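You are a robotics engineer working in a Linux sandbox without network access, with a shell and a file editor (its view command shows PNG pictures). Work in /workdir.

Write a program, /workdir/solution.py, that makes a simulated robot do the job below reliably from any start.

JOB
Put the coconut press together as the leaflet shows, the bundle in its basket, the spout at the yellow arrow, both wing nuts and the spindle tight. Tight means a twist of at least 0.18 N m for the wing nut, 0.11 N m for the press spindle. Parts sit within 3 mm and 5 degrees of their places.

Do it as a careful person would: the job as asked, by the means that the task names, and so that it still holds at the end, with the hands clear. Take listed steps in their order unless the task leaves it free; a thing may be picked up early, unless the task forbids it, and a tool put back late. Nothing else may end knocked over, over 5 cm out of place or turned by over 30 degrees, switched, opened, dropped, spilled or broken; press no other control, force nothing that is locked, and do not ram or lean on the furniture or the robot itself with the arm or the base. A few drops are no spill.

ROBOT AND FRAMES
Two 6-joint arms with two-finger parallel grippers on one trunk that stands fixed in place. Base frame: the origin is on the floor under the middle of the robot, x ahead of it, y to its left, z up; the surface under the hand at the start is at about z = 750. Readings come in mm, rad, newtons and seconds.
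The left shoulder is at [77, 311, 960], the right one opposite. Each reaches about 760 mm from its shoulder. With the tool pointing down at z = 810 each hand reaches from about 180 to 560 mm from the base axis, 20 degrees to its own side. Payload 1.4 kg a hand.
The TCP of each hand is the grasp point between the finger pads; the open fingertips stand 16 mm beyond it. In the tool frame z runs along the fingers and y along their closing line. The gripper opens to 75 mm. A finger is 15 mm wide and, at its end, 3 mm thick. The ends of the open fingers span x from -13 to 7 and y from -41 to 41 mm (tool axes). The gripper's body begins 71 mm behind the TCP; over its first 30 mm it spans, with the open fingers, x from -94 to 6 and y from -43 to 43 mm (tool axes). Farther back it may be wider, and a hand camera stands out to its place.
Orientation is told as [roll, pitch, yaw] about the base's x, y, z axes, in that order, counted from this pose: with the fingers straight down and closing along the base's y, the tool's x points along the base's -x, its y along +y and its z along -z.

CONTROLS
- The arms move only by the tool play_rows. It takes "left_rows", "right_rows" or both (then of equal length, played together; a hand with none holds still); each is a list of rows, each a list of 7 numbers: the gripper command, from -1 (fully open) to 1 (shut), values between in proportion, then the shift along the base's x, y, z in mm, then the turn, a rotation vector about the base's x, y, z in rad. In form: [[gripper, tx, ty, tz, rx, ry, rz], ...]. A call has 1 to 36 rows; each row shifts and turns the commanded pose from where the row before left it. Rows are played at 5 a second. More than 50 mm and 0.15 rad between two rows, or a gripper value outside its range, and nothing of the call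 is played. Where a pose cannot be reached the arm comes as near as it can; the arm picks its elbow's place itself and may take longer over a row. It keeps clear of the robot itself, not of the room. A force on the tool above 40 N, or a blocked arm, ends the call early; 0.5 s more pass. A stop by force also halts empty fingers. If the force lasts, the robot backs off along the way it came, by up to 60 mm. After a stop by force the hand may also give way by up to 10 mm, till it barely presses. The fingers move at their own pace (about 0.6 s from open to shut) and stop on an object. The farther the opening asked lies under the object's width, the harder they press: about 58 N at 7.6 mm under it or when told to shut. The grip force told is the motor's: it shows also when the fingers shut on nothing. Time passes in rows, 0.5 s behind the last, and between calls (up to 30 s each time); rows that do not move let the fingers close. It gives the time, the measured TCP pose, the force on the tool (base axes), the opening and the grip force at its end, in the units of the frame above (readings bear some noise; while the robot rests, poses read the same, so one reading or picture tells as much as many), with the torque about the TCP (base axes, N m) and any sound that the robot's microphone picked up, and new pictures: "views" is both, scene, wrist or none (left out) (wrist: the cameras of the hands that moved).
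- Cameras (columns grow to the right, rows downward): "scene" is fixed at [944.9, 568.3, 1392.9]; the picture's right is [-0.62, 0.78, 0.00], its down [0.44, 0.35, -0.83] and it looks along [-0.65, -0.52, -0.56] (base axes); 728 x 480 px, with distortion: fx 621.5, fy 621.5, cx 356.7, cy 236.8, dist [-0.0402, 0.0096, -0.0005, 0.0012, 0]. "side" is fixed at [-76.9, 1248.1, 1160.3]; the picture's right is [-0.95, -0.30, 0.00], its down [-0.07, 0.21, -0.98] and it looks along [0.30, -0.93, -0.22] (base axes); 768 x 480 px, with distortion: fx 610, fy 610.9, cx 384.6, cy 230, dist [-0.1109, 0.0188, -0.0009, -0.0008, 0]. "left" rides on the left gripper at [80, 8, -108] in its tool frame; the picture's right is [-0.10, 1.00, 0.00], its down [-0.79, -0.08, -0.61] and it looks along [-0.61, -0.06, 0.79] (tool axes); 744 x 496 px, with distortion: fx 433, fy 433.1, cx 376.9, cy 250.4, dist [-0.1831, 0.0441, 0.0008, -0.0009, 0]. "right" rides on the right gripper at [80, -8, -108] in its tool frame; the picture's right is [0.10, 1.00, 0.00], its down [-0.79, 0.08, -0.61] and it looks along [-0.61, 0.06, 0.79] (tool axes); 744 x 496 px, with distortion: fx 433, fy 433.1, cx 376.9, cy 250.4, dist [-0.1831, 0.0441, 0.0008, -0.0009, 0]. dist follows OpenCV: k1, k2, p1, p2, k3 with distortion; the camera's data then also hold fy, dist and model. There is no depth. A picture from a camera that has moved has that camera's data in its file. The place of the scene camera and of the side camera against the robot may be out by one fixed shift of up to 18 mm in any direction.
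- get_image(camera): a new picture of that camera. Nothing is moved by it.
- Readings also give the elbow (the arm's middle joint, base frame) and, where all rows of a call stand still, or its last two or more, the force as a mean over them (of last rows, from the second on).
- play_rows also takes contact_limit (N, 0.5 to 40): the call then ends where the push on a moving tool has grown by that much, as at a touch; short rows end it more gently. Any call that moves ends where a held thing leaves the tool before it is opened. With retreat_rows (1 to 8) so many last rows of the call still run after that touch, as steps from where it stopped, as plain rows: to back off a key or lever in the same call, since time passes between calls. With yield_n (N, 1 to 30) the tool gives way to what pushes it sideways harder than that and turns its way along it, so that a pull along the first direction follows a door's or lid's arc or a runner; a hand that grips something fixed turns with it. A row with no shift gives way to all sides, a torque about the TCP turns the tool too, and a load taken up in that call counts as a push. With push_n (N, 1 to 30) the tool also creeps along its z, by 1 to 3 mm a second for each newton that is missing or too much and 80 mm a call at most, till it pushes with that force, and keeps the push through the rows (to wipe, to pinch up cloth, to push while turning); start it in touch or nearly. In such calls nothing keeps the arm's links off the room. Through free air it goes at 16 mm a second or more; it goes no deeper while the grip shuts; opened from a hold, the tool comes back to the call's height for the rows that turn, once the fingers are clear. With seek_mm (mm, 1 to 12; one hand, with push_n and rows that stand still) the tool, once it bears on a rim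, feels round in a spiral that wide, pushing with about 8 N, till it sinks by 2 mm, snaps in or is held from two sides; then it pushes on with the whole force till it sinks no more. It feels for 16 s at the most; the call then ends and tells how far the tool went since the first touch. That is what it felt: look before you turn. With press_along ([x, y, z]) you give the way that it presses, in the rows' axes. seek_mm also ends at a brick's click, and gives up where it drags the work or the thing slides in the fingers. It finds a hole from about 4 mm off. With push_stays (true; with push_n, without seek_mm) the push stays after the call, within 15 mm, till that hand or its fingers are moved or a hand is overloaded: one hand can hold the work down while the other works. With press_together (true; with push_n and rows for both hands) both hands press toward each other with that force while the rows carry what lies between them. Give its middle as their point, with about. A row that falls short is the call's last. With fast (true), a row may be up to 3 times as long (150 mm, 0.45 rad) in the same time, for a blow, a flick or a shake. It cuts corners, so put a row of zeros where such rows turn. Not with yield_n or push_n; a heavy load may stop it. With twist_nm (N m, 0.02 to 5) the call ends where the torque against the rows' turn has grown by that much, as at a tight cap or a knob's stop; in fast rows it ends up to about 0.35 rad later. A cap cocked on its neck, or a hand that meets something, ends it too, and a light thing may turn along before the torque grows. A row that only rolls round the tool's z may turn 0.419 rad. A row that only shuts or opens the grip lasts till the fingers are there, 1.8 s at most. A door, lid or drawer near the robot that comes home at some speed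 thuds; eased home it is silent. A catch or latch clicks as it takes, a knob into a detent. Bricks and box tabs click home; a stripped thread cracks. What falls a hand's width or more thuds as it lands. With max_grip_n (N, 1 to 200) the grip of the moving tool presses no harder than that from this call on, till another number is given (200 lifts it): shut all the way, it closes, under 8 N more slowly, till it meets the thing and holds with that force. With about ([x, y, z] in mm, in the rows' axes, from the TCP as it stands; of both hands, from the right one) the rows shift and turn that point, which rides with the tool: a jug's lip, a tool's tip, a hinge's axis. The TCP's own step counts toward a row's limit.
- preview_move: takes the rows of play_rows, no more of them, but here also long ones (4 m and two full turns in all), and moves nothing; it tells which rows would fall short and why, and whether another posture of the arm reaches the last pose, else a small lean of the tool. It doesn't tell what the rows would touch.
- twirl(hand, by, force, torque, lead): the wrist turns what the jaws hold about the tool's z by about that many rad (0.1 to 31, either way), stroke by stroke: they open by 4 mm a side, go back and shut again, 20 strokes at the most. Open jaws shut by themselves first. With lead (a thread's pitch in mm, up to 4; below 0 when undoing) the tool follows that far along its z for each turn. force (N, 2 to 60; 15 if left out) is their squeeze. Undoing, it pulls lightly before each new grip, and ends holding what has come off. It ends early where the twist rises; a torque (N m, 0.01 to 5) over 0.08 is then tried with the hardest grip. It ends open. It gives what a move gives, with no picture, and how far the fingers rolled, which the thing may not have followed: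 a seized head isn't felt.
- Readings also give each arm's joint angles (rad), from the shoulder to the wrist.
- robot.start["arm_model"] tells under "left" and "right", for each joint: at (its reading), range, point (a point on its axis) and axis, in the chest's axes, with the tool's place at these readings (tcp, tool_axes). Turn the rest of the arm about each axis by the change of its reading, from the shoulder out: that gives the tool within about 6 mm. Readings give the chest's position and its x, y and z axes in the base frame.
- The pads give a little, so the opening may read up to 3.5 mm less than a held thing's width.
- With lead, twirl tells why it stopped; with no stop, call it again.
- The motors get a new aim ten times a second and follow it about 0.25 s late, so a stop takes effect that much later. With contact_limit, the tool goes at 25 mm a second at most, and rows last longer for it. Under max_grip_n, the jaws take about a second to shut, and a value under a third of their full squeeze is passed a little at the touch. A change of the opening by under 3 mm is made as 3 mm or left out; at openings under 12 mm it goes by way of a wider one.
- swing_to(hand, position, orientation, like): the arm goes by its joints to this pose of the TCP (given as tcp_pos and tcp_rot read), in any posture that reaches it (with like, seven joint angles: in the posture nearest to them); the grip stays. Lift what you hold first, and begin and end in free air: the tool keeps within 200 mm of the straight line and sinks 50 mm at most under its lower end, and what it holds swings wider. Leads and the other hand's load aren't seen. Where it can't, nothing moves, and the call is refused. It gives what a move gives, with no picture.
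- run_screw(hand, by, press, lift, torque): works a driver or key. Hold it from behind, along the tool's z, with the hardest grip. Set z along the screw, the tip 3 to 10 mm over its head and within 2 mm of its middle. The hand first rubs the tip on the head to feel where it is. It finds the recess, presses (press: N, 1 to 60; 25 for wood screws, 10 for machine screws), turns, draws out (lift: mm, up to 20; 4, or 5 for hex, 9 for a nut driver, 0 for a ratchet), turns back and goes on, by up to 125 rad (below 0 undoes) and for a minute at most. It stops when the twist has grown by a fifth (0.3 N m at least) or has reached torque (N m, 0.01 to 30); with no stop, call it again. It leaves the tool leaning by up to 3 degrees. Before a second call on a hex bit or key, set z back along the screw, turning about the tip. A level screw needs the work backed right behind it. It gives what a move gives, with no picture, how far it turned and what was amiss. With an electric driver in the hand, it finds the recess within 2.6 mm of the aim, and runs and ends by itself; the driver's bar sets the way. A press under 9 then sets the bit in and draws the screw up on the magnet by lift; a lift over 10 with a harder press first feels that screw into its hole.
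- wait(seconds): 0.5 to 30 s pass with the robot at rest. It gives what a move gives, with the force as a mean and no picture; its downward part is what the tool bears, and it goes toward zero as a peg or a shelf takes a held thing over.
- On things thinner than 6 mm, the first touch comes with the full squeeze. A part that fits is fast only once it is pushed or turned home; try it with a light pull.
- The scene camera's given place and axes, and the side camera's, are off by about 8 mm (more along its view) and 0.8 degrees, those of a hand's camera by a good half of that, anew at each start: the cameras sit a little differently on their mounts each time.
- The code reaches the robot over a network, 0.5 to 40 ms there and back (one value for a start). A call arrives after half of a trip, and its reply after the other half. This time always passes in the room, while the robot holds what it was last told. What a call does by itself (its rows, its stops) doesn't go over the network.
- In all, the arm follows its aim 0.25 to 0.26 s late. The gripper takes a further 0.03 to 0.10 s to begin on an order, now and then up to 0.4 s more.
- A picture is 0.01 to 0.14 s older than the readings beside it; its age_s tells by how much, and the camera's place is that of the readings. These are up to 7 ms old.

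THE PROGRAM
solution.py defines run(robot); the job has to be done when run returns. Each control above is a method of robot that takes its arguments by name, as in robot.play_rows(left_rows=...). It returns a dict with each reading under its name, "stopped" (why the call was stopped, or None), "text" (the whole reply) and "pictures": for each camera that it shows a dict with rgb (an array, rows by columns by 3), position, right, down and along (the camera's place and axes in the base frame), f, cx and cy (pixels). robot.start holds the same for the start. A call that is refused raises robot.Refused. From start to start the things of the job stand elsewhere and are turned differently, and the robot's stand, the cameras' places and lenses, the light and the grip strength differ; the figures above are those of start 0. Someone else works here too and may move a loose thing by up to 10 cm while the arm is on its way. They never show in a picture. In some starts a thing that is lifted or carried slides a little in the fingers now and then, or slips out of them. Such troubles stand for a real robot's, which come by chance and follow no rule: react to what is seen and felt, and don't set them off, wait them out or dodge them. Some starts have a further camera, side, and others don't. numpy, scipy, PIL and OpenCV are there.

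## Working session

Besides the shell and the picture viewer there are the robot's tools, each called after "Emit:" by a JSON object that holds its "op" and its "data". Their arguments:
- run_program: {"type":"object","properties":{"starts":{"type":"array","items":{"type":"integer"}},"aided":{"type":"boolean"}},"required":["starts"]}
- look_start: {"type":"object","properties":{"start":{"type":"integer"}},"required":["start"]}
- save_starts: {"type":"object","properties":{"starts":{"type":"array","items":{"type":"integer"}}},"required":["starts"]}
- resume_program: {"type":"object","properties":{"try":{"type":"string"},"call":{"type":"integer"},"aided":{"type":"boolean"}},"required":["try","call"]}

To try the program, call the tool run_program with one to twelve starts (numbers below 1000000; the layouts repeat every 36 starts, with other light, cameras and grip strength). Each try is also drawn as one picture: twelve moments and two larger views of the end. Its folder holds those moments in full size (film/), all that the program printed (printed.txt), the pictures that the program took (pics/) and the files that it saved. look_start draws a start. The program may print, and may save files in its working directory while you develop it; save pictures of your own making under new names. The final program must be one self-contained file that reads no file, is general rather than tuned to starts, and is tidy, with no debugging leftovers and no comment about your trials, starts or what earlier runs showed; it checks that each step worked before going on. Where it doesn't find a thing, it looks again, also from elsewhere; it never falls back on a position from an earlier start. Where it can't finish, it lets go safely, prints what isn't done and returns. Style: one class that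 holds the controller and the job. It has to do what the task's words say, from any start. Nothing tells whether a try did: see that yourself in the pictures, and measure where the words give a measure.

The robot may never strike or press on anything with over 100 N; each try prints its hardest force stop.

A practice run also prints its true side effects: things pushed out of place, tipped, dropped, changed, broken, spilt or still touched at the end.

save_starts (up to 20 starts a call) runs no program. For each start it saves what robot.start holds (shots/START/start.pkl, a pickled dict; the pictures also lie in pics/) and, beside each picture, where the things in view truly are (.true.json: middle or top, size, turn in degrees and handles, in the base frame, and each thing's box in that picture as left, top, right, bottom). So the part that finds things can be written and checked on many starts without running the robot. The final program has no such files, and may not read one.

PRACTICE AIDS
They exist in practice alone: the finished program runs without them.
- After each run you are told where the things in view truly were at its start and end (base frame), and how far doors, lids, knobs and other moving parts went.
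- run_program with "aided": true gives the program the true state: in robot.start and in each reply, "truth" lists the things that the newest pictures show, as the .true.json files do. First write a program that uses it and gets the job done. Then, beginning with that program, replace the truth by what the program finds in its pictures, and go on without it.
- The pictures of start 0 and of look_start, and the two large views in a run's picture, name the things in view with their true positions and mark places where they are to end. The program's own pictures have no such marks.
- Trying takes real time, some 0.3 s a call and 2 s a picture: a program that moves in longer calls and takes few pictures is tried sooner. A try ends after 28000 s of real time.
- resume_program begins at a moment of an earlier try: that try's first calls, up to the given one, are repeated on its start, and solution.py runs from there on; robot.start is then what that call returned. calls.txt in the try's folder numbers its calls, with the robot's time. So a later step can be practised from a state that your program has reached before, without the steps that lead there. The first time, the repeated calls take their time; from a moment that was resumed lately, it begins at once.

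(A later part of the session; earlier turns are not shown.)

Emit:
{"op": "run_program", "data": {"starts": [175,179,180,181,182,183,184,185,186,187,188,189]}}

```text
start 175: the program ran to its end; ended at 1651 s after 945 calls; force stops 0; side effects: none; picture: runs/049_start175/film.png
truly, at the start (base frame, mm): press base middle [561.0, -71.0, 830.0], turned 9.0 degrees; spouted drip pan middle [540.0, 180.0, 770.0], turned 111.0 degrees; punched press basket middle [377.0, 87.0, 794.0], turned 4.0 degrees; grated coconut bundle middle [361.0, 287.0, 784.0], turned 119.0 degrees; pressing plate middle [537.0, 387.0, 782.0], turned -143.0 degrees; spacer tube middle [549.0, -306.0, 815.0], turned -77.0 degrees; spacer tube middle [563.0, -365.0, 815.0], turned -77.0 degrees; cross beam middle [452.0, -351.0, 770.0], turned -101.0 degrees; wing nut middle [358.0, -428.0, 770.0], turned -75.0 degrees; wing nut middle [428.0, -504.0, 770.0], turned -8.0 degrees; press spindle middle [615.0, -477.0, 769.0], turned 8.0 degrees; coconut press parts board middle [475.0, 237.0, 754.0], turned -90.0 degrees; coconut press parts board middle [481.0, -409.0, 769.0], turned -77.0 degrees
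truly, at the end (base frame, mm): press base middle [495.0, -79.0, 830.0], turned 12.0 degrees; spouted drip pan middle [498.0, -90.0, 777.0], turned 12.0 degrees; punched press basket middle [495.0, -78.0, 806.0], turned 66.0 degrees; grated coconut bundle middle [495.0, -77.0, 800.0], turned 113.0 degrees; pressing plate middle [497.0, -79.0, 851.0], turned 90.0 degrees; spacer tube middle [579.0, -60.0, 822.0], turned -109.0 degrees; spacer tube middle [413.0, -96.0, 822.0], turned -69.0 degrees; cross beam middle [496.0, -79.0, 891.0], turned -168.0 degrees; wing nut middle [578.0, -60.0, 909.0], turned -100.0 degrees; wing nut middle [412.0, -97.0, 909.0], turned 83.0 degrees; press spindle middle [496.0, -79.0, 919.0], turned 73.0 degrees; coconut press parts board middle [481.0, -409.0, 769.0], turned -77.0 degrees; coconut press parts board middle [475.0, 237.0, 754.0], turned -90.0 degrees
The press is together and tight.

start 179: the program ran to its end; ended at 1330 s after 769 calls; force stops 0; side effects: none; picture: runs/049_start179/film.png
truly, at the start (base frame, mm): press base middle [400.0, -38.0, 830.0], turned 165.0 degrees; spouted drip pan middle [506.0, 196.0, 770.0], turned -165.0 degrees; punched press basket middle [316.0, 185.0, 795.0], turned 157.0 degrees; grated coconut bundle middle [362.0, 352.0, 784.0], turned 55.0 degrees; pressing plate middle [467.0, 321.0, 783.0], turned -95.0 degrees; spacer tube middle [502.0, -235.0, 815.0], turned -94.0 degrees; spacer tube middle [497.0, -295.0, 815.0], turned -94.0 degrees; cross beam middle [391.0, -312.0, 770.0], turned -94.0 degrees; wing nut middle [298.0, -304.0, 770.0], turned 50.0 degrees; wing nut middle [295.0, -449.0, 766.0], turned -66.0 degrees; press spindle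 middle [559.0, -330.0, 767.0], turned -30.0 degrees; coconut press parts board middle [444.0, 241.0, 754.0], turned -95.0 degrees; coconut press parts board middle [406.0, -313.0, 769.0], turned -94.0 degrees
truly, at the end (base frame, mm): press base middle [400.0, -38.0, 830.0], turned 165.0 degrees; spouted drip pan middle [404.0, -25.0, 777.0], turned 166.0 degrees; punched press basket middle [402.0, -37.0, 806.0], turned 176.0 degrees; grated coconut bundle middle [401.0, -35.0, 800.0], turned -3.0 degrees; pressing plate middle [401.0, -37.0, 851.0], turned 178.0 degrees; spacer tube middle [318.0, -15.0, 822.0], turned -1.0 degrees; spacer tube middle [483.0, -59.0, 822.0], turned -65.0 degrees; cross beam middle [400.0, -37.0, 891.0], turned 165.0 degrees; wing nut middle [318.0, -16.0, 909.0], turned 25.0 degrees; wing nut middle [482.0, -59.0, 909.0], turned -36.0 degrees; press spindle middle [400.0, -37.0, 919.0], turned -163.0 degrees; coconut press parts board middle [406.0, -313.0, 769.0], turned -94.0 degrees; coconut press parts board middle [444.0, 241.0, 754.0], turned -95.0 degrees
The press is together and tight.

start 180: the program ran to its end; ended at 1339 s after 762 calls; force stops 0; side effects: none; picture: runs/049_start180/film.png
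truly, at the start (base frame, mm): press base middle [390.0, 26.0, 830.0], turned 18.0 degrees; spouted drip pan middle [469.0, 241.0, 770.0], turned -70.0 degrees; punched press basket middle [294.0, 282.0, 795.0], turned 101.0 degrees; grated coconut bundle middle [225.0, 395.0, 784.0], turned -132.0 degrees; pressing plate middle [405.0, 471.0, 783.0], turned 98.0 degrees; spacer tube middle [461.0, -179.0, 815.0], turned -83.0 degrees; spacer tube middle [469.0, -239.0, 815.0], turned -83.0 degrees; cross beam middle [527.0, -202.0, 770.0], turned -79.0 degrees; wing nut middle [269.0, -248.0, 770.0], turned -149.0 degrees; wing nut middle [280.0, -373.0, 770.0], turned 165.0 degrees; press spindle middle [454.0, -357.0, 769.0], turned 51.0 degrees; coconut press parts board middle [384.0, 326.0, 754.0], turned -86.0 degrees; coconut press parts board middle [383.0, -275.0, 769.0], turned -83.0 degrees; coconut press leaflet middle [700.0, 16.0, 883.0], turned -90.0 degrees
truly, at the end (base frame, mm): press base middle [390.0, 26.0, 830.0], turned 18.0 degrees; spouted drip pan middle [393.0, 15.0, 777.0], turned 19.0 degrees; punched press basket middle [389.0, 27.0, 806.0], turned 111.0 degrees; grated coconut bundle middle [387.0, 28.0, 800.0], turned -172.0 degrees; pressing plate middle [388.0, 26.0, 851.0], turned 100.0 degrees; spacer tube middle [471.0, 53.0, 822.0], turned -45.0 degrees; spacer tube middle [310.0, 0.0, 822.0], turned -72.0 degrees; cross beam middle [390.0, 26.0, 891.0], turned 18.0 degrees; wing nut middle [309.0, -1.0, 909.0], turned -62.0 degrees; wing nut middle [471.0, 53.0, 909.0], turned -108.0 degrees; press spindle middle [390.0, 26.0, 919.0], turned 108.0 degrees; coconut press parts board middle [384.0, 326.0, 754.0], turned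 -86.0 degrees; coconut press parts board middle [383.0, -275.0, 769.0], turned -83.0 degrees
The press is together and tight.

start 181: the program ran to its end; ended at 1246 s after 698 calls; force stops 0; side effects: none; picture: runs/049_start181/film.png
truly, at the start (base frame, mm): press base middle [356.0, -33.0, 830.0], turned -84.0 degrees; spouted drip pan middle [407.0, 287.0, 770.0], turned -151.0 degrees; punched press basket middle [273.0, 178.0, 795.0], turned -81.0 degrees; grated coconut bundle middle [243.0, 351.0, 784.0], turned -161.0 degrees; pressing plate middle [339.0, 398.0, 783.0], turned -81.0 degrees; spacer tube middle [417.0, -247.0, 815.0], turned -92.0 degrees; spacer tube middle [415.0, -307.0, 815.0], turned -92.0 degrees; cross beam middle [230.0, -457.0, 770.0], turned -172.0 degrees; wing nut middle [293.0, -266.0, 770.0], turned 88.0 degrees; wing nut middle [183.0, -366.0, 770.0], turned 52.0 degrees; press spindle middle [484.0, -303.0, 766.0], turned -68.0 degrees; coconut press parts board middle [324.0, -328.0, 769.0], turned -92.0 degrees; coconut press parts board middle [337.0, 315.0, 754.0], turned -81.0 degrees; coconut press leaflet middle [650.0, 17.0, 883.0], turned -92.0 degrees
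truly, at the end (base frame, mm): press base middle [356.0, -33.0, 830.0], turned -84.0 degrees; spouted drip pan middle [343.0, -34.0, 777.0], turned -84.0 degrees; punched press basket middle [356.0, -32.0, 806.0], turned -91.0 degrees; grated coconut bundle middle [357.0, -32.0, 800.0], turned 79.0 degrees; pressing plate middle [357.0, -32.0, 851.0], turned -176.0 degrees; spacer tube middle [364.0, -117.0, 822.0], turned -163.0 degrees; spacer tube middle [348.0, 52.0, 822.0], turned -170.0 degrees; cross beam middle [356.0, -32.0, 891.0], turned -85.0 degrees; wing nut middle [347.0, 51.0, 909.0], turned 76.0 degrees; wing nut middle [364.0, -118.0, 909.0], turned -105.0 degrees; press spindle middle [356.0, -32.0, 919.0], turned 66.0 degrees; coconut press parts board middle [324.0, -328.0, 769.0], turned -92.0 degrees; coconut press parts board middle [337.0, 315.0, 754.0], turned -81.0 degrees
The press is together and tight.

start 182: the program ran to its end; ended at 1302 s after 737 calls; force stops 0; side effects: none; picture: runs/049_start182/film.png
truly, at the start (base frame, mm): press base middle [359.0, 69.0, 830.0], turned -83.0 degrees; spouted drip pan middle [485.0, 296.0, 770.0], turned 103.0 degrees; punched press basket middle [304.0, 307.0, 795.0], turned -1.0 degrees; grated coconut bundle middle [248.0, 463.0, 784.0], turned -13.0 degrees; pressing plate middle [420.0, 533.0, 783.0], turned -96.0 degrees; spacer tube middle [498.0, -120.0, 815.0], turned -89.0 degrees; spacer tube middle [499.0, -180.0, 815.0], turned -89.0 degrees; cross beam middle [394.0, -206.0, 770.0], turned -89.0 degrees; wing nut middle [292.0, -166.0, 770.0], turned -170.0 degrees; wing nut middle [319.0, -275.0, 770.0], turned -154.0 degrees; press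 spindle middle [519.0, -250.0, 769.0], turned 80.0 degrees; coconut press parts board middle [397.0, 393.0, 754.0], turned -93.0 degrees; coconut press parts board middle [409.0, -206.0, 769.0], turned -89.0 degrees
truly, at the end (base frame, mm): press base middle [359.0, 69.0, 830.0], turned -83.0 degrees; spouted drip pan middle [347.0, 68.0, 777.0], turned -83.0 degrees; punched press basket middle [360.0, 70.0, 806.0], turned 104.0 degrees; grated coconut bundle middle [359.0, 70.0, 800.0], turned -50.0 degrees; pressing plate middle [359.0, 70.0, 851.0], turned -110.0 degrees; spacer tube middle [369.0, -14.0, 822.0], turned -32.0 degrees; spacer tube middle [350.0, 154.0, 822.0], turned -37.0 degrees; cross beam middle [359.0, 70.0, 891.0], turned -83.0 degrees; wing nut middle [369.0, -15.0, 909.0], turned 77.0 degrees; wing nut middle [349.0, 154.0, 909.0], turned -72.0 degrees; press spindle middle [359.0, 70.0, 919.0], turned 98.0 degrees; coconut press parts board middle [397.0, 393.0, 754.0], turned -93.0 degrees; coconut press parts board middle [409.0, -206.0, 769.0], turned -89.0 degrees
The press is together and tight.

start 183: the program ran to its end; ended at 1421 s after 803 calls; force stops 0; side effects: none; picture: runs/049_start183/film.png
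truly, at the start (base frame, mm): press base middle [468.0, -100.0, 830.0], turned -36.0 degrees; spouted drip pan middle [497.0, 121.0, 770.0], turned 84.0 degrees; punched press basket middle [331.0, 163.0, 795.0], turned 96.0 degrees; grated coconut bundle middle [320.0, 303.0, 784.0], turned 12.0 degrees; pressing plate middle [466.0, 318.0, 783.0], turned 85.0 degrees; spacer tube middle [507.0, -302.0, 815.0], turned -93.0 degrees; spacer tube middle [504.0, -362.0, 815.0], turned -93.0 degrees; cross beam middle [398.0, -382.0, 770.0], turned -93.0 degrees; wing nut middle [283.0, -274.0, 770.0], turned 72.0 degrees; wing nut middle [328.0, -476.0, 770.0], turned 71.0 degrees; press spindle middle [432.0, -524.0, 766.0], turned 119.0 degrees; coconut press parts board middle [413.0, -383.0, 769.0], turned -93.0 degrees; coconut press parts board middle [427.0, 193.0, 754.0], turned -92.0 degrees
truly, at the end (base frame, mm): press base middle [468.0, -100.0, 830.0], turned -36.0 degrees; spouted drip pan middle [460.0, -111.0, 777.0], turned -37.0 degrees; punched press basket middle [469.0, -101.0, 806.0], turned 49.0 degrees; grated coconut bundle middle [469.0, -100.0, 800.0], turned -68.0 degrees; pressing plate middle [468.0, -101.0, 851.0], turned 99.0 degrees; spacer tube middle [400.0, -49.0, 822.0], turned -136.0 degrees; spacer tube middle [538.0, -150.0, 822.0], turned -67.0 degrees; cross beam middle [468.0, -99.0, 891.0], turned -36.0 degrees; wing nut middle [400.0, -50.0, 909.0], turned 5.0 degrees; wing nut middle [537.0, -150.0, 909.0], turned 152.0 degrees; press spindle middle [468.0, -99.0, 919.0], turned 114.0 degrees; coconut press parts board middle [413.0, -383.0, 769.0], turned -93.0 degrees; coconut press parts board middle [427.0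, 193.0, 754.0], turned -92.0 degrees
The press is together and tight.

start 184: the program ran to its end; ended at 1410 s after 794 calls; force stops 0; side effects: none; picture: runs/049_start184/film.png
truly, at the start (base frame, mm): press base middle [419.0, -40.0, 830.0], turned -174.0 degrees; spouted drip pan middle [458.0, 176.0, 770.0], turned 67.0 degrees; punched press basket middle [259.0, 179.0, 795.0], turned 122.0 degrees; grated coconut bundle middle [221.0, 305.0, 784.0], turned 164.0 degrees; pressing plate middle [384.0, 346.0, 783.0], turned -91.0 degrees; spacer tube middle [501.0, -280.0, 815.0], turned -96.0 degrees; spacer tube middle [495.0, -340.0, 815.0], turned -96.0 degrees; cross beam middle [388.0, -353.0, 770.0], turned -96.0 degrees; wing nut middle [275.0, -265.0, 770.0], turned -9.0 degrees; wing nut middle [273.0, -337.0, 770.0], turned -27.0 degrees; press spindle middle [510.0, -440.0, 768.0], turned -6.0 degrees; coconut press parts board middle [369.0, 264.0, 754.0], turned -91.0 degrees; coconut press parts board middle [402.0, -355.0, 769.0], turned -96.0 degrees
truly, at the end (base frame, mm): press base middle [419.0, -40.0, 830.0], turned -174.0 degrees; spouted drip pan middle [418.0, -29.0, 777.0], turned -174.0 degrees; punched press basket middle [419.0, -40.0, 806.0], turned -119.0 degrees; grated coconut bundle middle [419.0, -40.0, 800.0], turned 105.0 degrees; pressing plate middle [420.0, -40.0, 851.0], turned -57.0 degrees; spacer tube middle [505.0, -32.0, 822.0], turned -75.0 degrees; spacer tube middle [335.0, -48.0, 822.0], turned 16.0 degrees; cross beam middle [420.0, -40.0, 891.0], turned 6.0 degrees; wing nut middle [335.0, -48.0, 909.0], turned -105.0 degrees; wing nut middle [504.0, -32.0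, 909.0], turned -109.0 degrees; press spindle middle [420.0, -40.0, 919.0], turned 95.0 degrees; coconut press parts board middle [402.0, -355.0, 769.0], turned -96.0 degrees; coconut press parts board middle [369.0, 264.0, 754.0], turned -91.0 degrees
The press is together and tight.

start 185: the program ran to its end; ended at 1431 s after 848 calls; force stops 0; side effects: none; picture: runs/049_start185/film.png
truly, at the start (base frame, mm): press base middle [478.0, 78.0, 830.0], turned 177.0 degrees; spouted drip pan middle [538.0, 350.0, 770.0], turned -158.0 degrees; punched press basket middle [343.0, 320.0, 795.0], turned 38.0 degrees; grated coconut bundle middle [325.0, 490.0, 784.0], turned 78.0 degrees; pressing plate middle [517.0, 503.0, 783.0], turned 95.0 degrees; spacer tube middle [571.0, -106.0, 815.0], turned -91.0 degrees; spacer tube middle [570.0, -166.0, 815.0], turned -91.0 degrees; cross beam middle [381.0, -318.0, 770.0], turned -168.0 degrees; wing nut middle [300.0, -119.0, 760.0], turned 76.0 degrees; wing nut middle [344.0, -224.0, 770.0], turned 173.0 degrees; press spindle middle [514.0, -299.0, 769.0], turned 131.0 degrees; coconut press parts board middle [471.0, 386.0, 754.0], turned -88.0 degrees; coconut press parts board middle [479.0, -189.0, 769.0], turned -91.0 degrees
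truly, at the end (base frame, mm): press base middle [478.0, 78.0, 830.0], turned 177.0 degrees; spouted drip pan middle [480.0, 91.0, 777.0], turned 177.0 degrees; punched press basket middle [479.0, 79.0, 806.0], turned 38.0 degrees; grated coconut bundle middle [478.0, 79.0, 800.0], turned 20.0 degrees; pressing plate middle [479.0, 77.0, 851.0], turned 27.0 degrees; spacer tube middle [394.0, 84.0, 822.0], turned -99.0 degrees; spacer tube middle [564.0, 74.0, 822.0], turned -42.0 degrees; cross beam middle [479.0, 78.0, 891.0], turned 176.0 degrees; wing nut middle [394.0, 83.0, 909.0], turned 157.0 degrees; wing nut middle [563.0, 73.0, 909.0], turned -118.0 degrees; press spindle middle [479.0, 78.0, 919.0], turned 110.0 degrees; coconut press parts board middle [471.0, 386.0, 754.0], turned -88.0 degrees; coconut press parts board middle [479.0, -189.0, 769.0], turned -91.0 degrees
The press is together and tight.

start 186: the program ran to its end; ended at 1441 s after 790 calls; force stops 0; side effects: none; picture: runs/049_start186/film.png
truly, at the start (base frame, mm): press base middle [437.0, -115.0, 830.0], turned -57.0 degrees; spouted drip pan middle [519.0, 136.0, 770.0], turned -160.0 degrees; punched press basket middle [318.0, 114.0, 795.0], turned 10.0 degrees; grated coconut bundle middle [307.0, 282.0, 784.0], turned 174.0 degrees; pressing plate middle [529.0, 294.0, 783.0], turned 83.0 degrees; spacer tube middle [518.0, -338.0, 815.0], turned -90.0 degrees; spacer tube middle [519.0, -398.0, 815.0], turned -90.0 degrees; cross beam middle [448.0, -436.0, 770.0], turned 109.0 degrees; wing nut middle [263.0, -370.0, 762.0], turned -97.0 degrees; wing nut middle [354.0, -462.0, 770.0], turned 7.0 degrees; press spindle middle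 [578.0, -531.0, 767.0], turned 126.0 degrees; coconut press parts board middle [429.0, -423.0, 769.0], turned -90.0 degrees; coconut press parts board middle [453.0, 174.0, 754.0], turned -90.0 degrees
truly, at the end (base frame, mm): press base middle [437.0, -115.0, 830.0], turned -57.0 degrees; spouted drip pan middle [428.0, -121.0, 777.0], turned -58.0 degrees; punched press basket middle [438.0, -114.0, 806.0], turned -19.0 degrees; grated coconut bundle middle [438.0, -115.0, 800.0], turned 27.0 degrees; pressing plate middle [439.0, -114.0, 851.0], turned 115.0 degrees; spacer tube middle [392.0, -43.0, 822.0], turned 4.0 degrees; spacer tube middle [483.0, -187.0, 822.0], turned -117.0 degrees; cross beam middle [438.0, -115.0, 891.0], turned -57.0 degrees; wing nut middle [391.0, -43.0, 909.0], turned 43.0 degrees; wing nut middle [483.0, -186.0, 909.0], turned 42.0 degrees; press spindle middle [438.0, -115.0, 919.0], turned 93.0 degrees; coconut press parts board middle [429.0, -422.0, 769.0], turned -90.0 degrees; coconut press parts board middle [454.0, 174.0, 754.0], turned -90.0 degrees
The press is together and tight.

start 187: the program ran to its end; ended at 1606 s after 957 calls; force stops 0; side effects: none; picture: runs/049_start187/film.png
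truly, at the start (base frame, mm): press base middle [498.0, 36.0, 830.0], turned -50.0 degrees; spouted drip pan middle [507.0, 264.0, 770.0], turned -78.0 degrees; punched press basket middle [284.0, 191.0, 792.0], turned -98.0 degrees; grated coconut bundle middle [291.0, 393.0, 784.0], turned 130.0 degrees; pressing plate middle [451.0, 474.0, 783.0], turned 11.0 degrees; spacer tube middle [502.0, -193.0, 815.0], turned -89.0 degrees; spacer tube middle [503.0, -253.0, 815.0], turned -89.0 degrees; cross beam middle [399.0, -280.0, 770.0], turned -89.0 degrees; wing nut middle [340.0, -317.0, 770.0], turned -149.0 degrees; wing nut middle [298.0, -388.0, 770.0], turned 67.0 degrees; press spindle middle [582.0, -382.0, 766.0], turned -117.0 degrees; coconut press parts board middle [414.0, -279.0, 769.0], turned -89.0 degrees; coconut press parts board middle [422.0, 332.0, 754.0], turned -90.0 degrees
truly, at the end (base frame, mm): press base middle [498.0, 36.0, 830.0], turned -50.0 degrees; spouted drip pan middle [489.0, 28.0, 777.0], turned -49.0 degrees; punched press basket middle [498.0, 37.0, 806.0], turned 17.0 degrees; grated coconut bundle middle [498.0, 36.0, 800.0], turned -151.0 degrees; pressing plate middle [497.0, 36.0, 851.0], turned -76.0 degrees; spacer tube middle [444.0, 101.0, 822.0], turned -166.0 degrees; spacer tube middle [553.0, -29.0, 822.0], turned -154.0 degrees; cross beam middle [498.0, 36.0, 891.0], turned -50.0 degrees; wing nut middle [552.0, -29.0, 909.0], turned -103.0 degrees; wing nut middle [443.0, 101.0, 909.0], turned 169.0 degrees; press spindle middle [498.0, 36.0, 919.0], turned 100.0 degrees; coconut press parts board middle [422.0, 332.0, 754.0], turned -90.0 degrees; coconut press parts board middle [414.0, -279.0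, 769.0], turned -89.0 degrees
The press is together and tight.

start 188: the program ran to its end; ended at 1723 s after 1002 calls; force stops 0; side effects: none; picture: runs/049_start188/film.png
truly, at the start (base frame, mm): press base middle [513.0, 92.0, 830.0], turned 40.0 degrees; spouted drip pan middle [621.0, 351.0, 770.0], turned 116.0 degrees; punched press basket middle [385.0, 314.0, 795.0], turned -78.0 degrees; grated coconut bundle middle [395.0, 478.0, 784.0], turned -51.0 degrees; pressing plate middle [509.0, 516.0, 783.0], turned -165.0 degrees; spacer tube middle [631.0, -125.0, 815.0], turned -86.0 degrees; spacer tube middle [635.0, -185.0, 815.0], turned -86.0 degrees; cross beam middle [513.0, -317.0, 770.0], turned -94.0 degrees; wing nut middle [478.0, -163.0, 770.0], turned 61.0 degrees; wing nut middle [364.0, -210.0, 762.0], turned 117.0 degrees; press spindle middle [596.0, -355.0, 765.0], turned -92.0 degrees; coconut press parts board middle [521.0, 410.0, 754.0], turned -86.0 degrees; coconut press parts board middle [547.0, -216.0, 769.0], turned -86.0 degrees
truly, at the end (base frame, mm): press base middle [513.0, 93.0, 830.0], turned 40.0 degrees; spouted drip pan middle [521.0, 83.0, 777.0], turned 40.0 degrees; punched press basket middle [513.0, 92.0, 806.0], turned 45.0 degrees; grated coconut bundle middle [511.0, 92.0, 800.0], turned -117.0 degrees; pressing plate middle [512.0, 92.0, 851.0], turned -153.0 degrees; spacer tube middle [448.0, 38.0, 822.0], turned -6.0 degrees; spacer tube middle [578.0, 147.0, 822.0], turned -96.0 degrees; cross beam middle [514.0, 92.0, 891.0], turned -140.0 degrees; wing nut middle [578.0, 147.0, 909.0], turned 47.0 degrees; wing nut middle [448.0, 38.0, 909.0], turned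 137.0 degrees; press spindle middle [514.0, 92.0, 919.0], turned 100.0 degrees; coconut press parts board middle [521.0, 410.0, 754.0], turned -86.0 degrees; coconut press parts board middle [547.0, -216.0, 769.0], turned -86.0 degrees
The press is together and tight.

start 189: the program ran to its end; ended at 1392 s after 822 calls; force stops 0; side effects: none; picture: runs/049_start189/film.png
truly, at the start (base frame, mm): press base middle [414.0, -5.0, 830.0], turned -175.0 degrees; spouted drip pan middle [519.0, 238.0, 770.0], turned -155.0 degrees; punched press basket middle [335.0, 163.0, 795.0], turned -122.0 degrees; grated coconut bundle middle [295.0, 406.0, 782.0], turned 146.0 degrees; pressing plate middle [459.0, 354.0, 783.0], turned -85.0 degrees; spacer tube middle [520.0, -266.0, 815.0], turned -98.0 degrees; spacer tube middle [511.0, -325.0, 815.0], turned -98.0 degrees; cross beam middle [267.0, -225.0, 768.0], turned -107.0 degrees; wing nut middle [455.0, -340.0, 770.0], turned 87.0 degrees; wing nut middle [302.0, -388.0, 770.0], turned -15.0 degrees; press spindle middle [552.0, -437.0, 767.0], turned 63.0 degrees; coconut press parts board middle [450.0, 271.0, 754.0], turned -85.0 degrees; coconut press parts board middle [418.0, -337.0, 769.0], turned -98.0 degrees
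truly, at the end (base frame, mm): press base middle [414.0, -5.0, 830.0], turned -175.0 degrees; spouted drip pan middle [413.0, 9.0, 777.0], turned -174.0 degrees; punched press basket middle [414.0, -3.0, 806.0], turned -122.0 degrees; grated coconut bundle middle [411.0, -3.0, 800.0], turned -60.0 degrees; pressing plate middle [413.0, -3.0, 851.0], turned -146.0 degrees; spacer tube middle [499.0, 2.0, 822.0], turned -138.0 degrees; spacer tube middle [329.0, -11.0, 822.0], turned -142.0 degrees; cross beam middle [414.0, -5.0, 891.0], turned -176.0 degrees; wing nut middle [329.0, -12.0, 909.0], turned 75.0 degrees; wing nut middle [499.0, 2.0, 909.0], turned -17.0 degrees; press spindle middle [414.0, -5.0, 919.0], turned 125.0 degrees; coconut press parts board middle [418.0, -337.0, 769.0], turned -98.0 degrees; coconut press parts board middle [450.0, 271.0, 754.0], turned -85.0 degrees
The press is together and tight.
```

```bash
cd /workdir; cp solution.py tmp/solution_049.py; rm -rf tmp/src_049; cp -r src tmp/src_049; ls runs/049_start189 runs/049_start189/film; cat runs/049_start189/printed.txt | head; cat src/d_parts.py
```

```text
runs/049_start189:
calls.txt
film
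film.png
pics
printed.txt
solution.py

runs/049_start189/film:
00_0s.png
01_42s.png
02_97s.png
03_143s.png
04_229s.png
05_321s.png
06_497s.png
07_688s.png
08_851s.png
09_993s.png
10_1226s.png
11_1392s.png
The press is together and tight.


# ---------------------------------------------------------------- the things (origin: middle of the underside)

TABLE, BOARD = 750., 8.
ROD_X, ROD_TOP, BASE_TOP, TUBE_LENGTH, BEAM_HEIGHT, BUSH_TOP, BAR_HEIGHT = 85.2, 161., 14., 114., 18., 23.7, 70.
ALONG_X, ALONG_Y = spun(Y * np.pi / 2), spun(-X * np.pi / 2)
RODS = pose([[ROD_X, 0, 0], [-ROD_X, 0, 0]])
FLAT = np.array([1., 1, 0, 0, 0, 1])


def part(solids, ways=1, mass=0., holds=(), leans=((0, 0),), freedom=np.ones(6), rough=.15, creases=.5, match=.36,
         squeeze=60., level=TABLE + .75 * BOARD):
    """A shape that looks the same in so many ways about z (0: in all), and may rest at these leans about x and y.

    Each hold is a point between the pads, the closing line, the width there and its worth."""
    body = shape(solids, ways=ways, mass=mass, freedom=freedom, rough=rough, creases=creases, match=match,
                 squeeze=squeeze, level=level, holds=holds, grips=None, sketches=None,
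                 marked=any(hasattr(solid, 'telltale') for solid in solids))
    rests = spun(np.radians([(*lean, 0) for lean in leans]))
    body.rests = raised(rests, -carry(rests, body.skin)[..., 2].min(1) * np.any(leans, 1))
    return body


def columns(rows, names):
    return Record(**dict(zip(names.split(), map(np.array, zip(*rows)))))


def grips_of(body):
    """The tool poses, in a part's frame, from which the fingers can take it."""
    if body.grips is None:
        found = []
        for point, closing, width, worth in body.holds:
            level = spun(turn_onto(Y, unit(np.array(closing, float)))) @ spun(np.outer(circle(30), Y))
            axes = np.vstack([level, level @ about_z(np.pi)])
            if body.ways == 0 or point[1] > 45:
                axes = (about_z(circle(24))[:, None] @ pose(point) @ axes).reshape(-1, 4, 4)
            else:
                axes = pose(point) @ axes
            opening = min(width + (14 if width < 10 else 20), 75)
            for pad, firmness in (((1.5, 0, 10.5), .8), ((-1.5, 0, 3), 1.)):
                tools = axes @ pose(-np.array(pad))
                middles, radii = hand_balls(opening)
                free = clearance([(np.eye(4), body)], carry(tools, middles), radii) > 1.5
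                found += [(T, width, opening, worth * firmness) for T in tools[free]]
        body.grips = columns(found, 'tool width opening worth')
    return body.grips


def about_pads(vector):
    return pose(7 * Z, turn(vector)) @ pose(-7 * Z)


def slanted(grips, slant):
    """The grips with their closing lines askew; a thing so taken lays itself against the pads."""
    return Record(**{**vars(grips), 'tool': grips.tool @ about_pads(slant)}, slant=np.tile(slant, (len(grips.tool), 1)))


def distrust(body, grip):
    """Lowers the worth of a grip that has failed, and of those like it."""
    change = body.grips.tool - grip.tool
    body.grips.worth[(norm(change[:, :3, 3], axis=1) < 12) & (norm(change[:, :3, 2], axis=1) < .45)] *= .5


ARROW = ((0, -73.5), (12.4, -62), (-12.4, -62))
BASE = part([block((-105, 105), (-75, 75), (3.5, BASE_TOP), 'green', 1.5),
             telltale(hull([(x, y, z) for x, y in ARROW for z in (13, 14.2)], 'brass'))]
            + [drum(5, 12, ROD_TOP - 1, 'steel', at=rod) for rod in RODS]
            + [drum(5, ROD_TOP - 1, ROD_TOP, 'steel', top=4, at=rod) for rod in RODS]
            + [drum(3.3, low, high, 'steel', top=top, at=pin) for pin in about_z(circle(4)) @ pose([46.1, 46.1, 0])
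               for low, high, top in ((14, 20.2, None), (20.2, 22.7, .5))], freedom=FLAT, match=.33,
            level=TABLE, holds=[((x, 0, 112), Y, 10, 1.) for x in (ROD_X, -ROD_X)])
PAN = part([drum(60.4, 1, 2, 'steel'), drum(60.4, 2, 24, 'steel', bore=59.2, top=63.9),
            drum(45, 2, 9, 'steel', top=43.1),
            telltale(drum(5.8, -89, -61, 'steel', bore=4.8, at=pose(9 * Z) @ ALONG_Y))],
           mass=.15, holds=[((0, 59.2, 10.5), Y - .2 * Z, 4, 1.), ((0, 59.6, 13.5), Y - .25 * Z, 4, .7)])
BASKET = part([drum(48.5, 3, 72, 'steel', bore=47.3)] + [drum(49.7, z, z + 6, 'steel', bore=46.5) for z in (0, 69)],
              ways=0, mass=.15, holds=[((0, 48, 66), Y, 3.3, 1.)], leans=[(0, 0), (90, 0)], rough=.22, creases=.35)
CLOTH = ((22, 0), (27, 3.3), (28, 9.5), (28, 43.5), (27, 47), (22, 50))
BUNDLE = part([drum(radius, low, high, 'pale', top=top) for (radius, low), (top, high) in zip(CLOTH, CLOTH[1:])]
              + [telltale(drum(8.8, 50, 51, 'red', bore=6))], ways=0, mass=.08, leans=[(0, 0), (90, 0)],
              holds=[((0, 0, 40), Y, 55, 1.), ((0, 0, 43), Y, 55, .6)], rough=1., creases=0., match=.27, squeeze=15.)
PLATE = part([drum(45, 1.5, 6, 'steel'), drum(15.7, 6, 11, 'steel', top=12), drum(12, 11, 50, 'steel'),
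              drum(12, 50, 51, 'steel', top=11)], ways=0, mass=.2, holds=[((0, 0, 39), Y, 24, 1.)],
             leans=[(0, 0), (55, 0)])
TUBE = part([drum(9.8, 0, TUBE_LENGTH, 'black', bore=5.9)], ways=0, mass=.05, leans=[(0, 0), (90, 0)], match=.45,
            holds=[((0, 0, 102), Y, 19.6, 1.), ((0, 0, 84), Y, 19.6, 1.)])
BEAM = part([block((-105, 105), (-16, 16), (0, BEAM_HEIGHT), 'green', 1.),
             telltale(drum(14.1, BEAM_HEIGHT, BUSH_TOP, 'brass', bore=9.8))]
            + [drum(5.75, -.1, BEAM_HEIGHT + .1, 'black', at=rod) for rod in RODS], ways=2, mass=.3,
            holds=[((x, 0, 10), Y, 32, 1 - abs(x) / 60) for x in (0, 25, -25)] + [((30, 0, 9), Z, 18, .3)],
            leans=[(0, 0), (90, 0)])
WING = ((9, 1), (16.5, 4.6), (25, 14.2), (23.6, 23), (14.4, 22.9), (9, 11.6))
NUT = part([drum(10.1, 0, 12.8, 'brass', bore=6)]
           + [telltale(hull([(side * x, y, z) for x, z in WING for y in (-1.8, 1.8)], 'brass')) for side in (1, -1)],
           ways=2, mass=.03, match=.4, leans=[(0, 0), (35, 0), (0, 35), (90, 0), (127, 0)],
           holds=[((0, 0, 9), Y, 20, 1.), ((0, 0, 16), X, 49.5, .6)]
           + [((0, y, 6.4), Z, 12.8, .5) for y in (7.5, -7.5)])
SPINDLE = part([drum(7.8, 0, 58, 'steel'), drum(12, 58, 79.5, 'steel'),
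                drum(4.9, -43, 43, 'steel', at=pose(BAR_HEIGHT * Z) @ ALONG_X)]
               + [telltale(ball(9.2, (x, 0, BAR_HEIGHT), 'red')) for x in (48, -48)],
               ways=2, mass=.2, leans=[(86, 0), (0, 0)],
               holds=[((0, 0, BAR_HEIGHT), Y, 24, 1.)] + [((x, 0, BAR_HEIGHT), Z, 9.8, .6) for x in (25, -25)]
               + [((0, 0, z), X, 15.6, worth) for z, worth in ((41, .9), (33, .6), (23, .4), (12, .3))])
TRAY = part([block((-155, 155), (-135, 135), (1.5, BOARD), 'pale', 1.)], ways=2, freedom=FLAT, rough=1.5, creases=0.,
            level=TABLE)
SOCKET = part([drum(16, 0, 30, 'pale', bore=8.6)], ways=0, freedom=FLAT, rough=.4, level=TABLE + BOARD)
THINGS = {'base': BASE, 'first board': TRAY, 'second board': TRAY, 'pan': PAN, 'basket': BASKET, 'bundle': BUNDLE,
          'plate': PLATE, 'first tube': TUBE, 'second tube': TUBE, 'beam': BEAM, 'spindle': SPINDLE,
          'first nut': NUT, 'second nut': NUT, 'socket': SOCKET}

# Space to keep out of: all that may stand on the bench before it has been surveyed; the leaflet and what lies beyond
# the bench's ends, counted from between the boards; the peg on which a tube stands.
UNSURVEYED = shape([block((170, 1000), (-900, 900), (TABLE, TABLE + 220), 'pale')]
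                   + [block((-300, 1000), (560 * side, 900 * side), (TABLE, 1600), 'pale') for side in (1, -1)])
SURROUNDINGS = shape([hull([(x, y, z) for x, z in ((214, 0), (420, 0), (350, 270)) for y in (-280, 280)], 'pale')]
                     + [block((-700, 700), ends, (0, 900), 'pale') for ends in ((-900, -635), (720, 900))])
PEG = shape([drum(6, 0, 22, 'steel')])


def guides_of(body):
    """The points of a part that have to meet their places when it is fitted."""
    return RODS[:, :3, 3] if body is BEAM else np.zeros((1, 3))


def threaded(body, pitch, opening, catch, holds):
    """Adds a thread, and grips about the axis with the hand at several leans and slants.

    Each hold is a height, the width there, its worth and the hand's bearings in degrees. On the round hub the fingers
    may slide as far as the bearing catch, where they meet the wings or the bar: that is the grip's play."""
    found = [(pose(height * Z, Rotation.from_euler('ZXY', [bearing + half, slant, -lean]).as_matrix() @ DOWN)
              @ pose([-1.5, 0, -10.5]), width, opening, worth * (.4 if slant else 1),
              (bearing - np.radians(catch)) * (width < 30))
             for height, width, worth, bearings in holds for bearing in np.radians(bearings) for half in (0, np.pi)
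             for lean, slant in [*product((.2, .4, .6, .72, .82, .95), [0]), *product((.4, .6, .8), (-.2, .2))]]
    body.pitch, body.twists = pitch, columns(found, 'tool width opening worth play')


threaded(NUT, 1.5, 62, -35, [(9.5, 20, 1., [0]), (9.5, 20, .8, [-15, 15]), (9.5, 20, .5, [-28, 28]),
                             (16, 49.5, .9, [90]), (16, 49.5, .7, [83, 97])])
threaded(SPINDLE, 3., 40, -55, [(BAR_HEIGHT + 5, 24, 1., np.arange(-45, 46, 15)),
                                (BAR_HEIGHT + 11, 24, .4, [70, 90, 110])])


def job_step(name, x, z, hovers, within, slack=(2.5, 2.5), lean=.07, drop=0., tight=0., torque=0.):
    """A part, where it comes to rest on the base, the heights over that at which it is lined up, and how closely.

    In its place it may be seen off by slack (mm sideways and upward) and lean (rad). If the fingers cannot follow
    it all the way, it is let go higher by drop, and the heights count from there.
    A threaded part then runs down to the height tight, and is turned till the hand feels this torque (N m)."""
    ways = THINGS[name].ways if THINGS[name].ways and not torque else 12
    return Record(name=name, seats=pose([x, 0, z]) @ about_z(circle(ways)), hovers=hovers, within=within, slack=slack,
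                  lean=lean, drop=drop, tight=tight, torque=torque)


STEPS = [job_step('pan', 0, 15, [12], .8), job_step('basket', 0, 18.7, [24], .8, (3, 3.5)),
         job_step('bundle', 0, 25, [68, 0], 1., (5, 9), lean=.3, drop=5), job_step('plate', 0, 76, [21], .7, (3, 4)),
         job_step('first tube', ROD_X, 14.5, [150.5], .5, (4.5, 6)),
         job_step('second tube', -ROD_X, 14.5, [150.5], .5, (4.5, 6)),
         job_step('beam', 0, 128.7, [36.3], .6, (3, 4)),
         job_step('first nut', ROD_X, 155.5, [9.5], .5, lean=.25, tight=147, torque=.42),
         job_step('second nut', -ROD_X, 155.5, [9.5], .5, lean=.25, tight=147, torque=.42),
         job_step('spindle', 0, 150, [7], .6, (2.8, 1.5), lean=.15, tight=131, torque=.36)]
```

View /workdir/runs/049_start189/film.png

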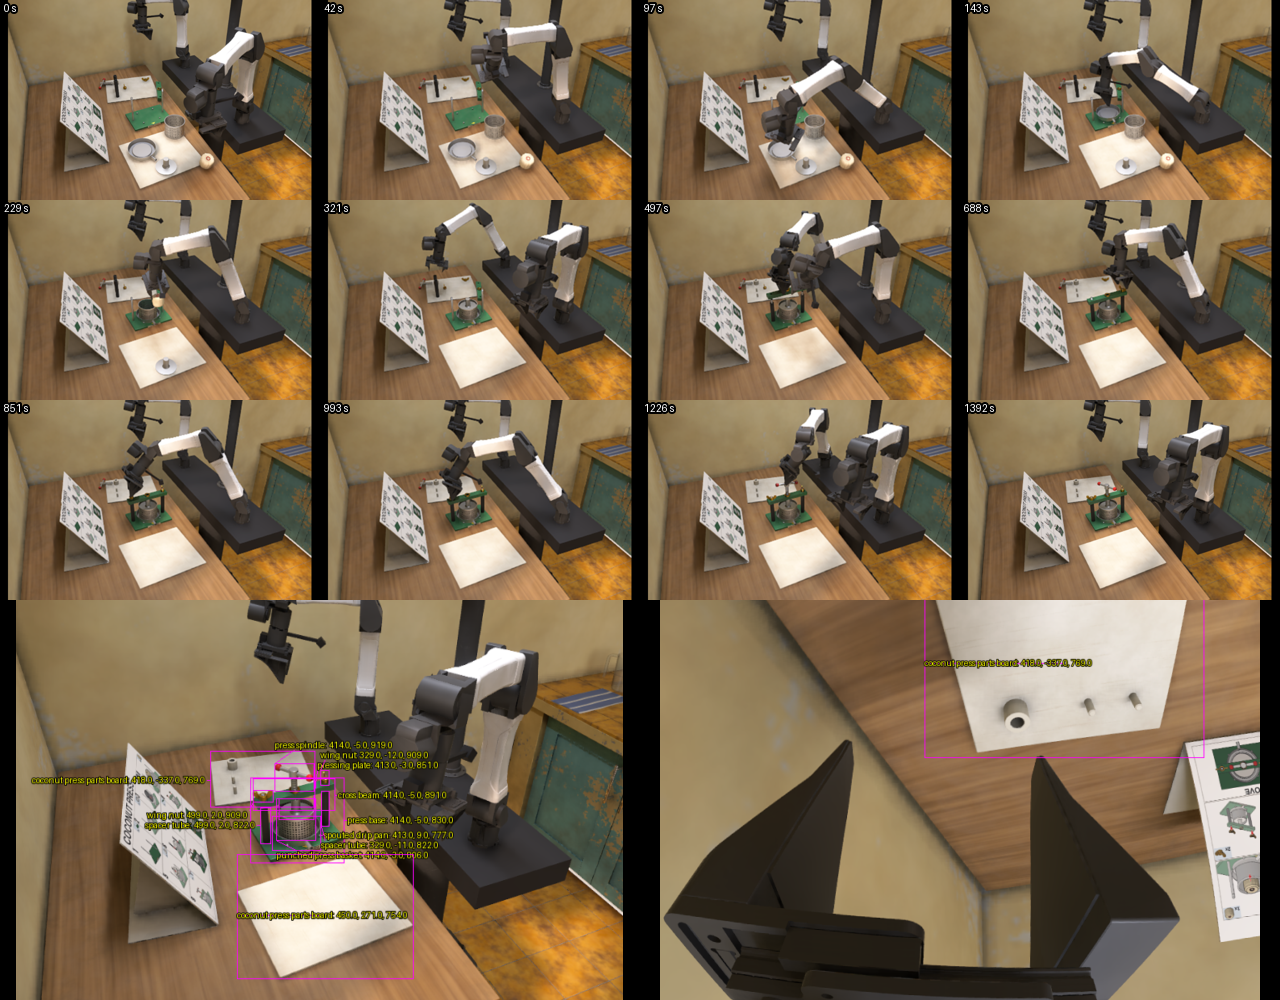

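```bash
cd /workdir; cat src/j_fit.py src/l_job.py
```

```text
    # ------------------------------------------------------------ fitting parts

    def press_parts(self):
        return [self.base] + [thing for thing in self.known() if thing.parent is self.base]

    def watch(self, arm, points, sweep):
        """Brings the other hand's camera to where it sees these points from the side, clear of these tool poses."""
        watcher, own = self.other(arm), unit(points.mean(0) - self.place(arm.camera)[:3, 3])
        shun = [(T, HAND_SPACE) for T in sweep]
        q = self.viewpoint(watcher, points, 190 + .5 * norm(np.ptp(points, axis=0)), self.press_parts() + [arm.load],
                           lambda rays: -1.5 * (rays @ own) ** 2 - 2 * (rays[:, 2] + .45) ** 2, shun)
        if q is not None:
            watcher.grip = 75.
            self.travel(watcher, q)

    def look_twice(self, arm, shift, rotation):
        """Looks with both cameras at the press and at the load, which may have slid by about so much."""
        self.doubt(arm.load, shift, rotation)
        self.doubt(self.base, .3, .003)
        seen = [self.look(viewer, self.press_parts() + [arm.load], arm.load) for viewer in (arm, self.other(arm))]
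        if seen[0][0] is False and not seen[1][0] and self.base.credit < .6:
            raise InterruptedError
        if not (seen[0][-1] or seen[1][-1]):
            self.check_load(arm)

    def hover(self, arm, seat, height, within):
        """Holds the load this high over its seat, as both cameras see it; tells whether the grip allows that."""
        for _ in range(5):
            self.look_twice(arm, .4, .01)
            if not self.can_seat(arm, seat):
                return False
            target = raised(self.place(self.base) @ seat, height) @ inverse(arm.load.T)
            miss = self.miss(arm, target)
            if miss > 4:
                self.glide(arm, raised(target, min(miss / 2, 8)), .3)
                self.glide(arm, target, .3)
            self.arrive(arm, target, -Z, within, 6)
            if miss < 2.5:
                break
        return True

    def can_seat(self, arm, seat):
        return arm.load is not None and self.held_merits(arm, (self.place(self.base) @ seat)[None], LIFT)[0] > 0

    def offset(self, thing, seat):
        """How far the thing is from a seat on the base: sideways, and upward."""
        T = inverse(self.place(self.base) @ seat) @ self.place(thing)
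        return np.array([norm(T[:2, 3]), T[2, 3]])

    def lower(self, arm, by, pace):
        """Goes straight on down with the same lead of the aim."""
        self.drive(arm, self.line(arm, raised(self.place(arm), -by)), pace, arm.aim - arm.q)

    def shake(self, arm, seat, height):
        """Eases off a load that has caught at this height over its seat, and jiggles it about the right line."""
        shifts = self.dice.normal(np.outer(height + np.linspace(3, -4, 8), Z), np.linspace([4, 4, 0], 0, 8))
        tools = pose(shifts) @ self.place(self.base) @ seat @ inverse(arm.load.T)
        self.drive(arm, np.clip(self.posture_for(arm, tools), LOWEST, HIGHEST), .15)

    def sink(self, arm, seat, top):
        """Lowers the load from this height; it goes on pressing only if the load has gone in."""
        self.lower(arm, min(top + 4, 16), .1)
        before = np.inf
        for _ in range(6 if top > 20 else 2):
            height = self.offset(arm.load, seat)[1]
            if not 1.3 < height < max(top - 7, 4):
                return
            if height > max(4, .5 * before):
                self.shake(arm, seat, height)
            self.lower(arm, self.offset(arm.load, seat)[1] + 4, .3 if height > 30 else .2)
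            before = height

    def set_in(self, arm, seat, step):
        """Lines the load up and lowers it; lets go if it has gone home, and else lifts it again."""
        thing = arm.load
        if all(self.hover(arm, seat, height, step.within) for height in step.hovers) and not step.drop:
            self.sink(arm, seat, step.hovers[-1])
            self.look_twice(arm, 1.5, .03)
        if all(self.offset(thing, seat) < step.slack):
            self.let_go(arm, self.base, resting=not step.drop)
            thing.T = raised(thing.T, -step.drop)
            for viewer in self.arms:
                self.look(viewer, self.press_parts(), thing)
        else:
            self.glide(arm, raised(self.place(arm), step.hovers[0] + 14 - self.offset(thing, seat)[1]))

    def sits(self, step):
        """Whether a step's part is believed to be in its place."""
        thing = self.things[step.name]
        return (thing.parent is self.base and all(self.offset(thing, step.seats[0]) - .8 < step.slack)
                and lean_of(thing.T) < step.lean
                and (thing.shape.ways != 1 or abs(yaw_of(thing.T)) < (.08 if thing.seated else .04)))

    def fit(self, step):
        """Puts a step's part in its place."""
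        thing, rise = self.things[step.name], step.hovers[0] + 14
        arm, seat = self.fetch(thing, raised(step.seats, step.drop), rise)
        goal = self.place(self.base) @ seat
        if self.bring(arm, raised(goal, rise)):
            self.watch(arm, carry(raised(goal, rise - 18), guides_of(thing.shape)),
                       raised(goal, np.linspace(0, rise, 3)) @ inverse(thing.T))
            for _ in range(4):
                if self.can_seat(arm, seat):
                    self.set_in(arm, seat, step)
            if self.can_seat(arm, seat):
                distrust(thing.shape, arm.hold)
                self.put_down(arm)

    # ------------------------------------------------------------ the steps in their order

    def better_place_for_base(self):
        """Where to slide the base, along the line of its rods, if one is too far off to have a nut turned on it."""
        poses = self.place(self.base) @ pose(np.outer(sorted(np.arange(-130, 131, 5), key=abs), X))
        rods = carry(poses, RODS[:, :3, 3])
        reach = np.min([norm((rods - shoulder(arm.side))[..., :2], axis=-1) for arm in self.arms], 0).max(1)
        free = clearance(self.bodies(self.press_parts()), carry(poses, BASE.skin))
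        goal = poses[np.argmin(np.maximum(reach, SCREWING_REACH) + 1000 * (free < min(4, free[0])))]
        return goal if reach[0] > SCREWING_REACH + 25 and norm((goal - poses[0])[:3, 3]) > 28 else None

    def pull_base_near(self):
        self.find(self.base)
        goal = self.better_place_for_base()
        if goal is None or any(arm.load for arm in self.arms):
            return
        plan = self.plan_grip(self.base, goal[None], 0, 0, 0)
        if plan and self.take(plan.arm, self.base, plan.grip):
            for _ in range(2):
                left = (goal - self.place(self.base))[:3, 3] * [1, 1, 0]
                with suppress(self.robot.Refused):
                    if norm(left) > 6:
                        self.glide(plan.arm, pose(left + 10 * unit(left) + 22 * Z) @ self.place(plan.arm), .25)
            self.let_go(plan.arm)
            T = self.place(self.base)
            self.assume(self.base, pose([*T[:2, 3], TABLE]) @ about_z(yaw_of(T)), sigmas([6, 6, .1], [.001, .001, .1]))
            self.inspect(self.base)

    def look_in_seat(self, step):
        """Looks at a part that is on the press, or that was lost over its seat and may have fallen into it."""
        thing = self.things[step.name]
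        middle = carry(self.place(self.base) @ step.seats[0], thing.shape.middle)
        if thing.parent is None and thing.last is not None and norm((thing.last - middle)[:2]) < 20:
            if thing.credit <= 0:
                self.assume(thing, step.seats[0], sigmas(3, .05), self.base)
            self.attach(thing, self.base)
        if thing.parent is self.base:
            thing.credit = 1.
            self.inspect(thing)

    def do_step(self, step):
        thing = self.things[step.name]
        for _ in range(7):
            with suppress(InterruptedError, self.robot.Refused):
                thing.seated = False
                self.pull_base_near()
                self.look_in_seat(step)
                if not self.sits(step):
                    self.fit(step)
                thing.seated = self.sits(step)
                if thing.seated and (not step.torque or self.screw(step)):
                    return
        raise RuntimeError(f'the {thing.name} could not be ' + ('tightened' if self.sits(step) else 'put in its place'))

    def stand_clear(self):
        for arm in self.arms * 2:
            with suppress(InterruptedError, self.robot.Refused):
                if arm.load:
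                    self.put_down(arm)
                self.park(arm)

    def run(self):
        done = []
        try:
            self.survey()
            for step in STEPS:
                self.do_step(step)
                done.append(step.name)
            self.inspect(self.base)
        except (RuntimeError, self.robot.Refused) as trouble:
            print(f'Stopped because {trouble}.')
        undone = [step.name for step in STEPS if not (step.name in done and self.sits(step))]
        print('Not done: ' + ', '.join(undone) + '.' if undone else 'The press is together and tight.')
        self.stand_clear()


def run(robot):
    PressJob(robot).run()
```

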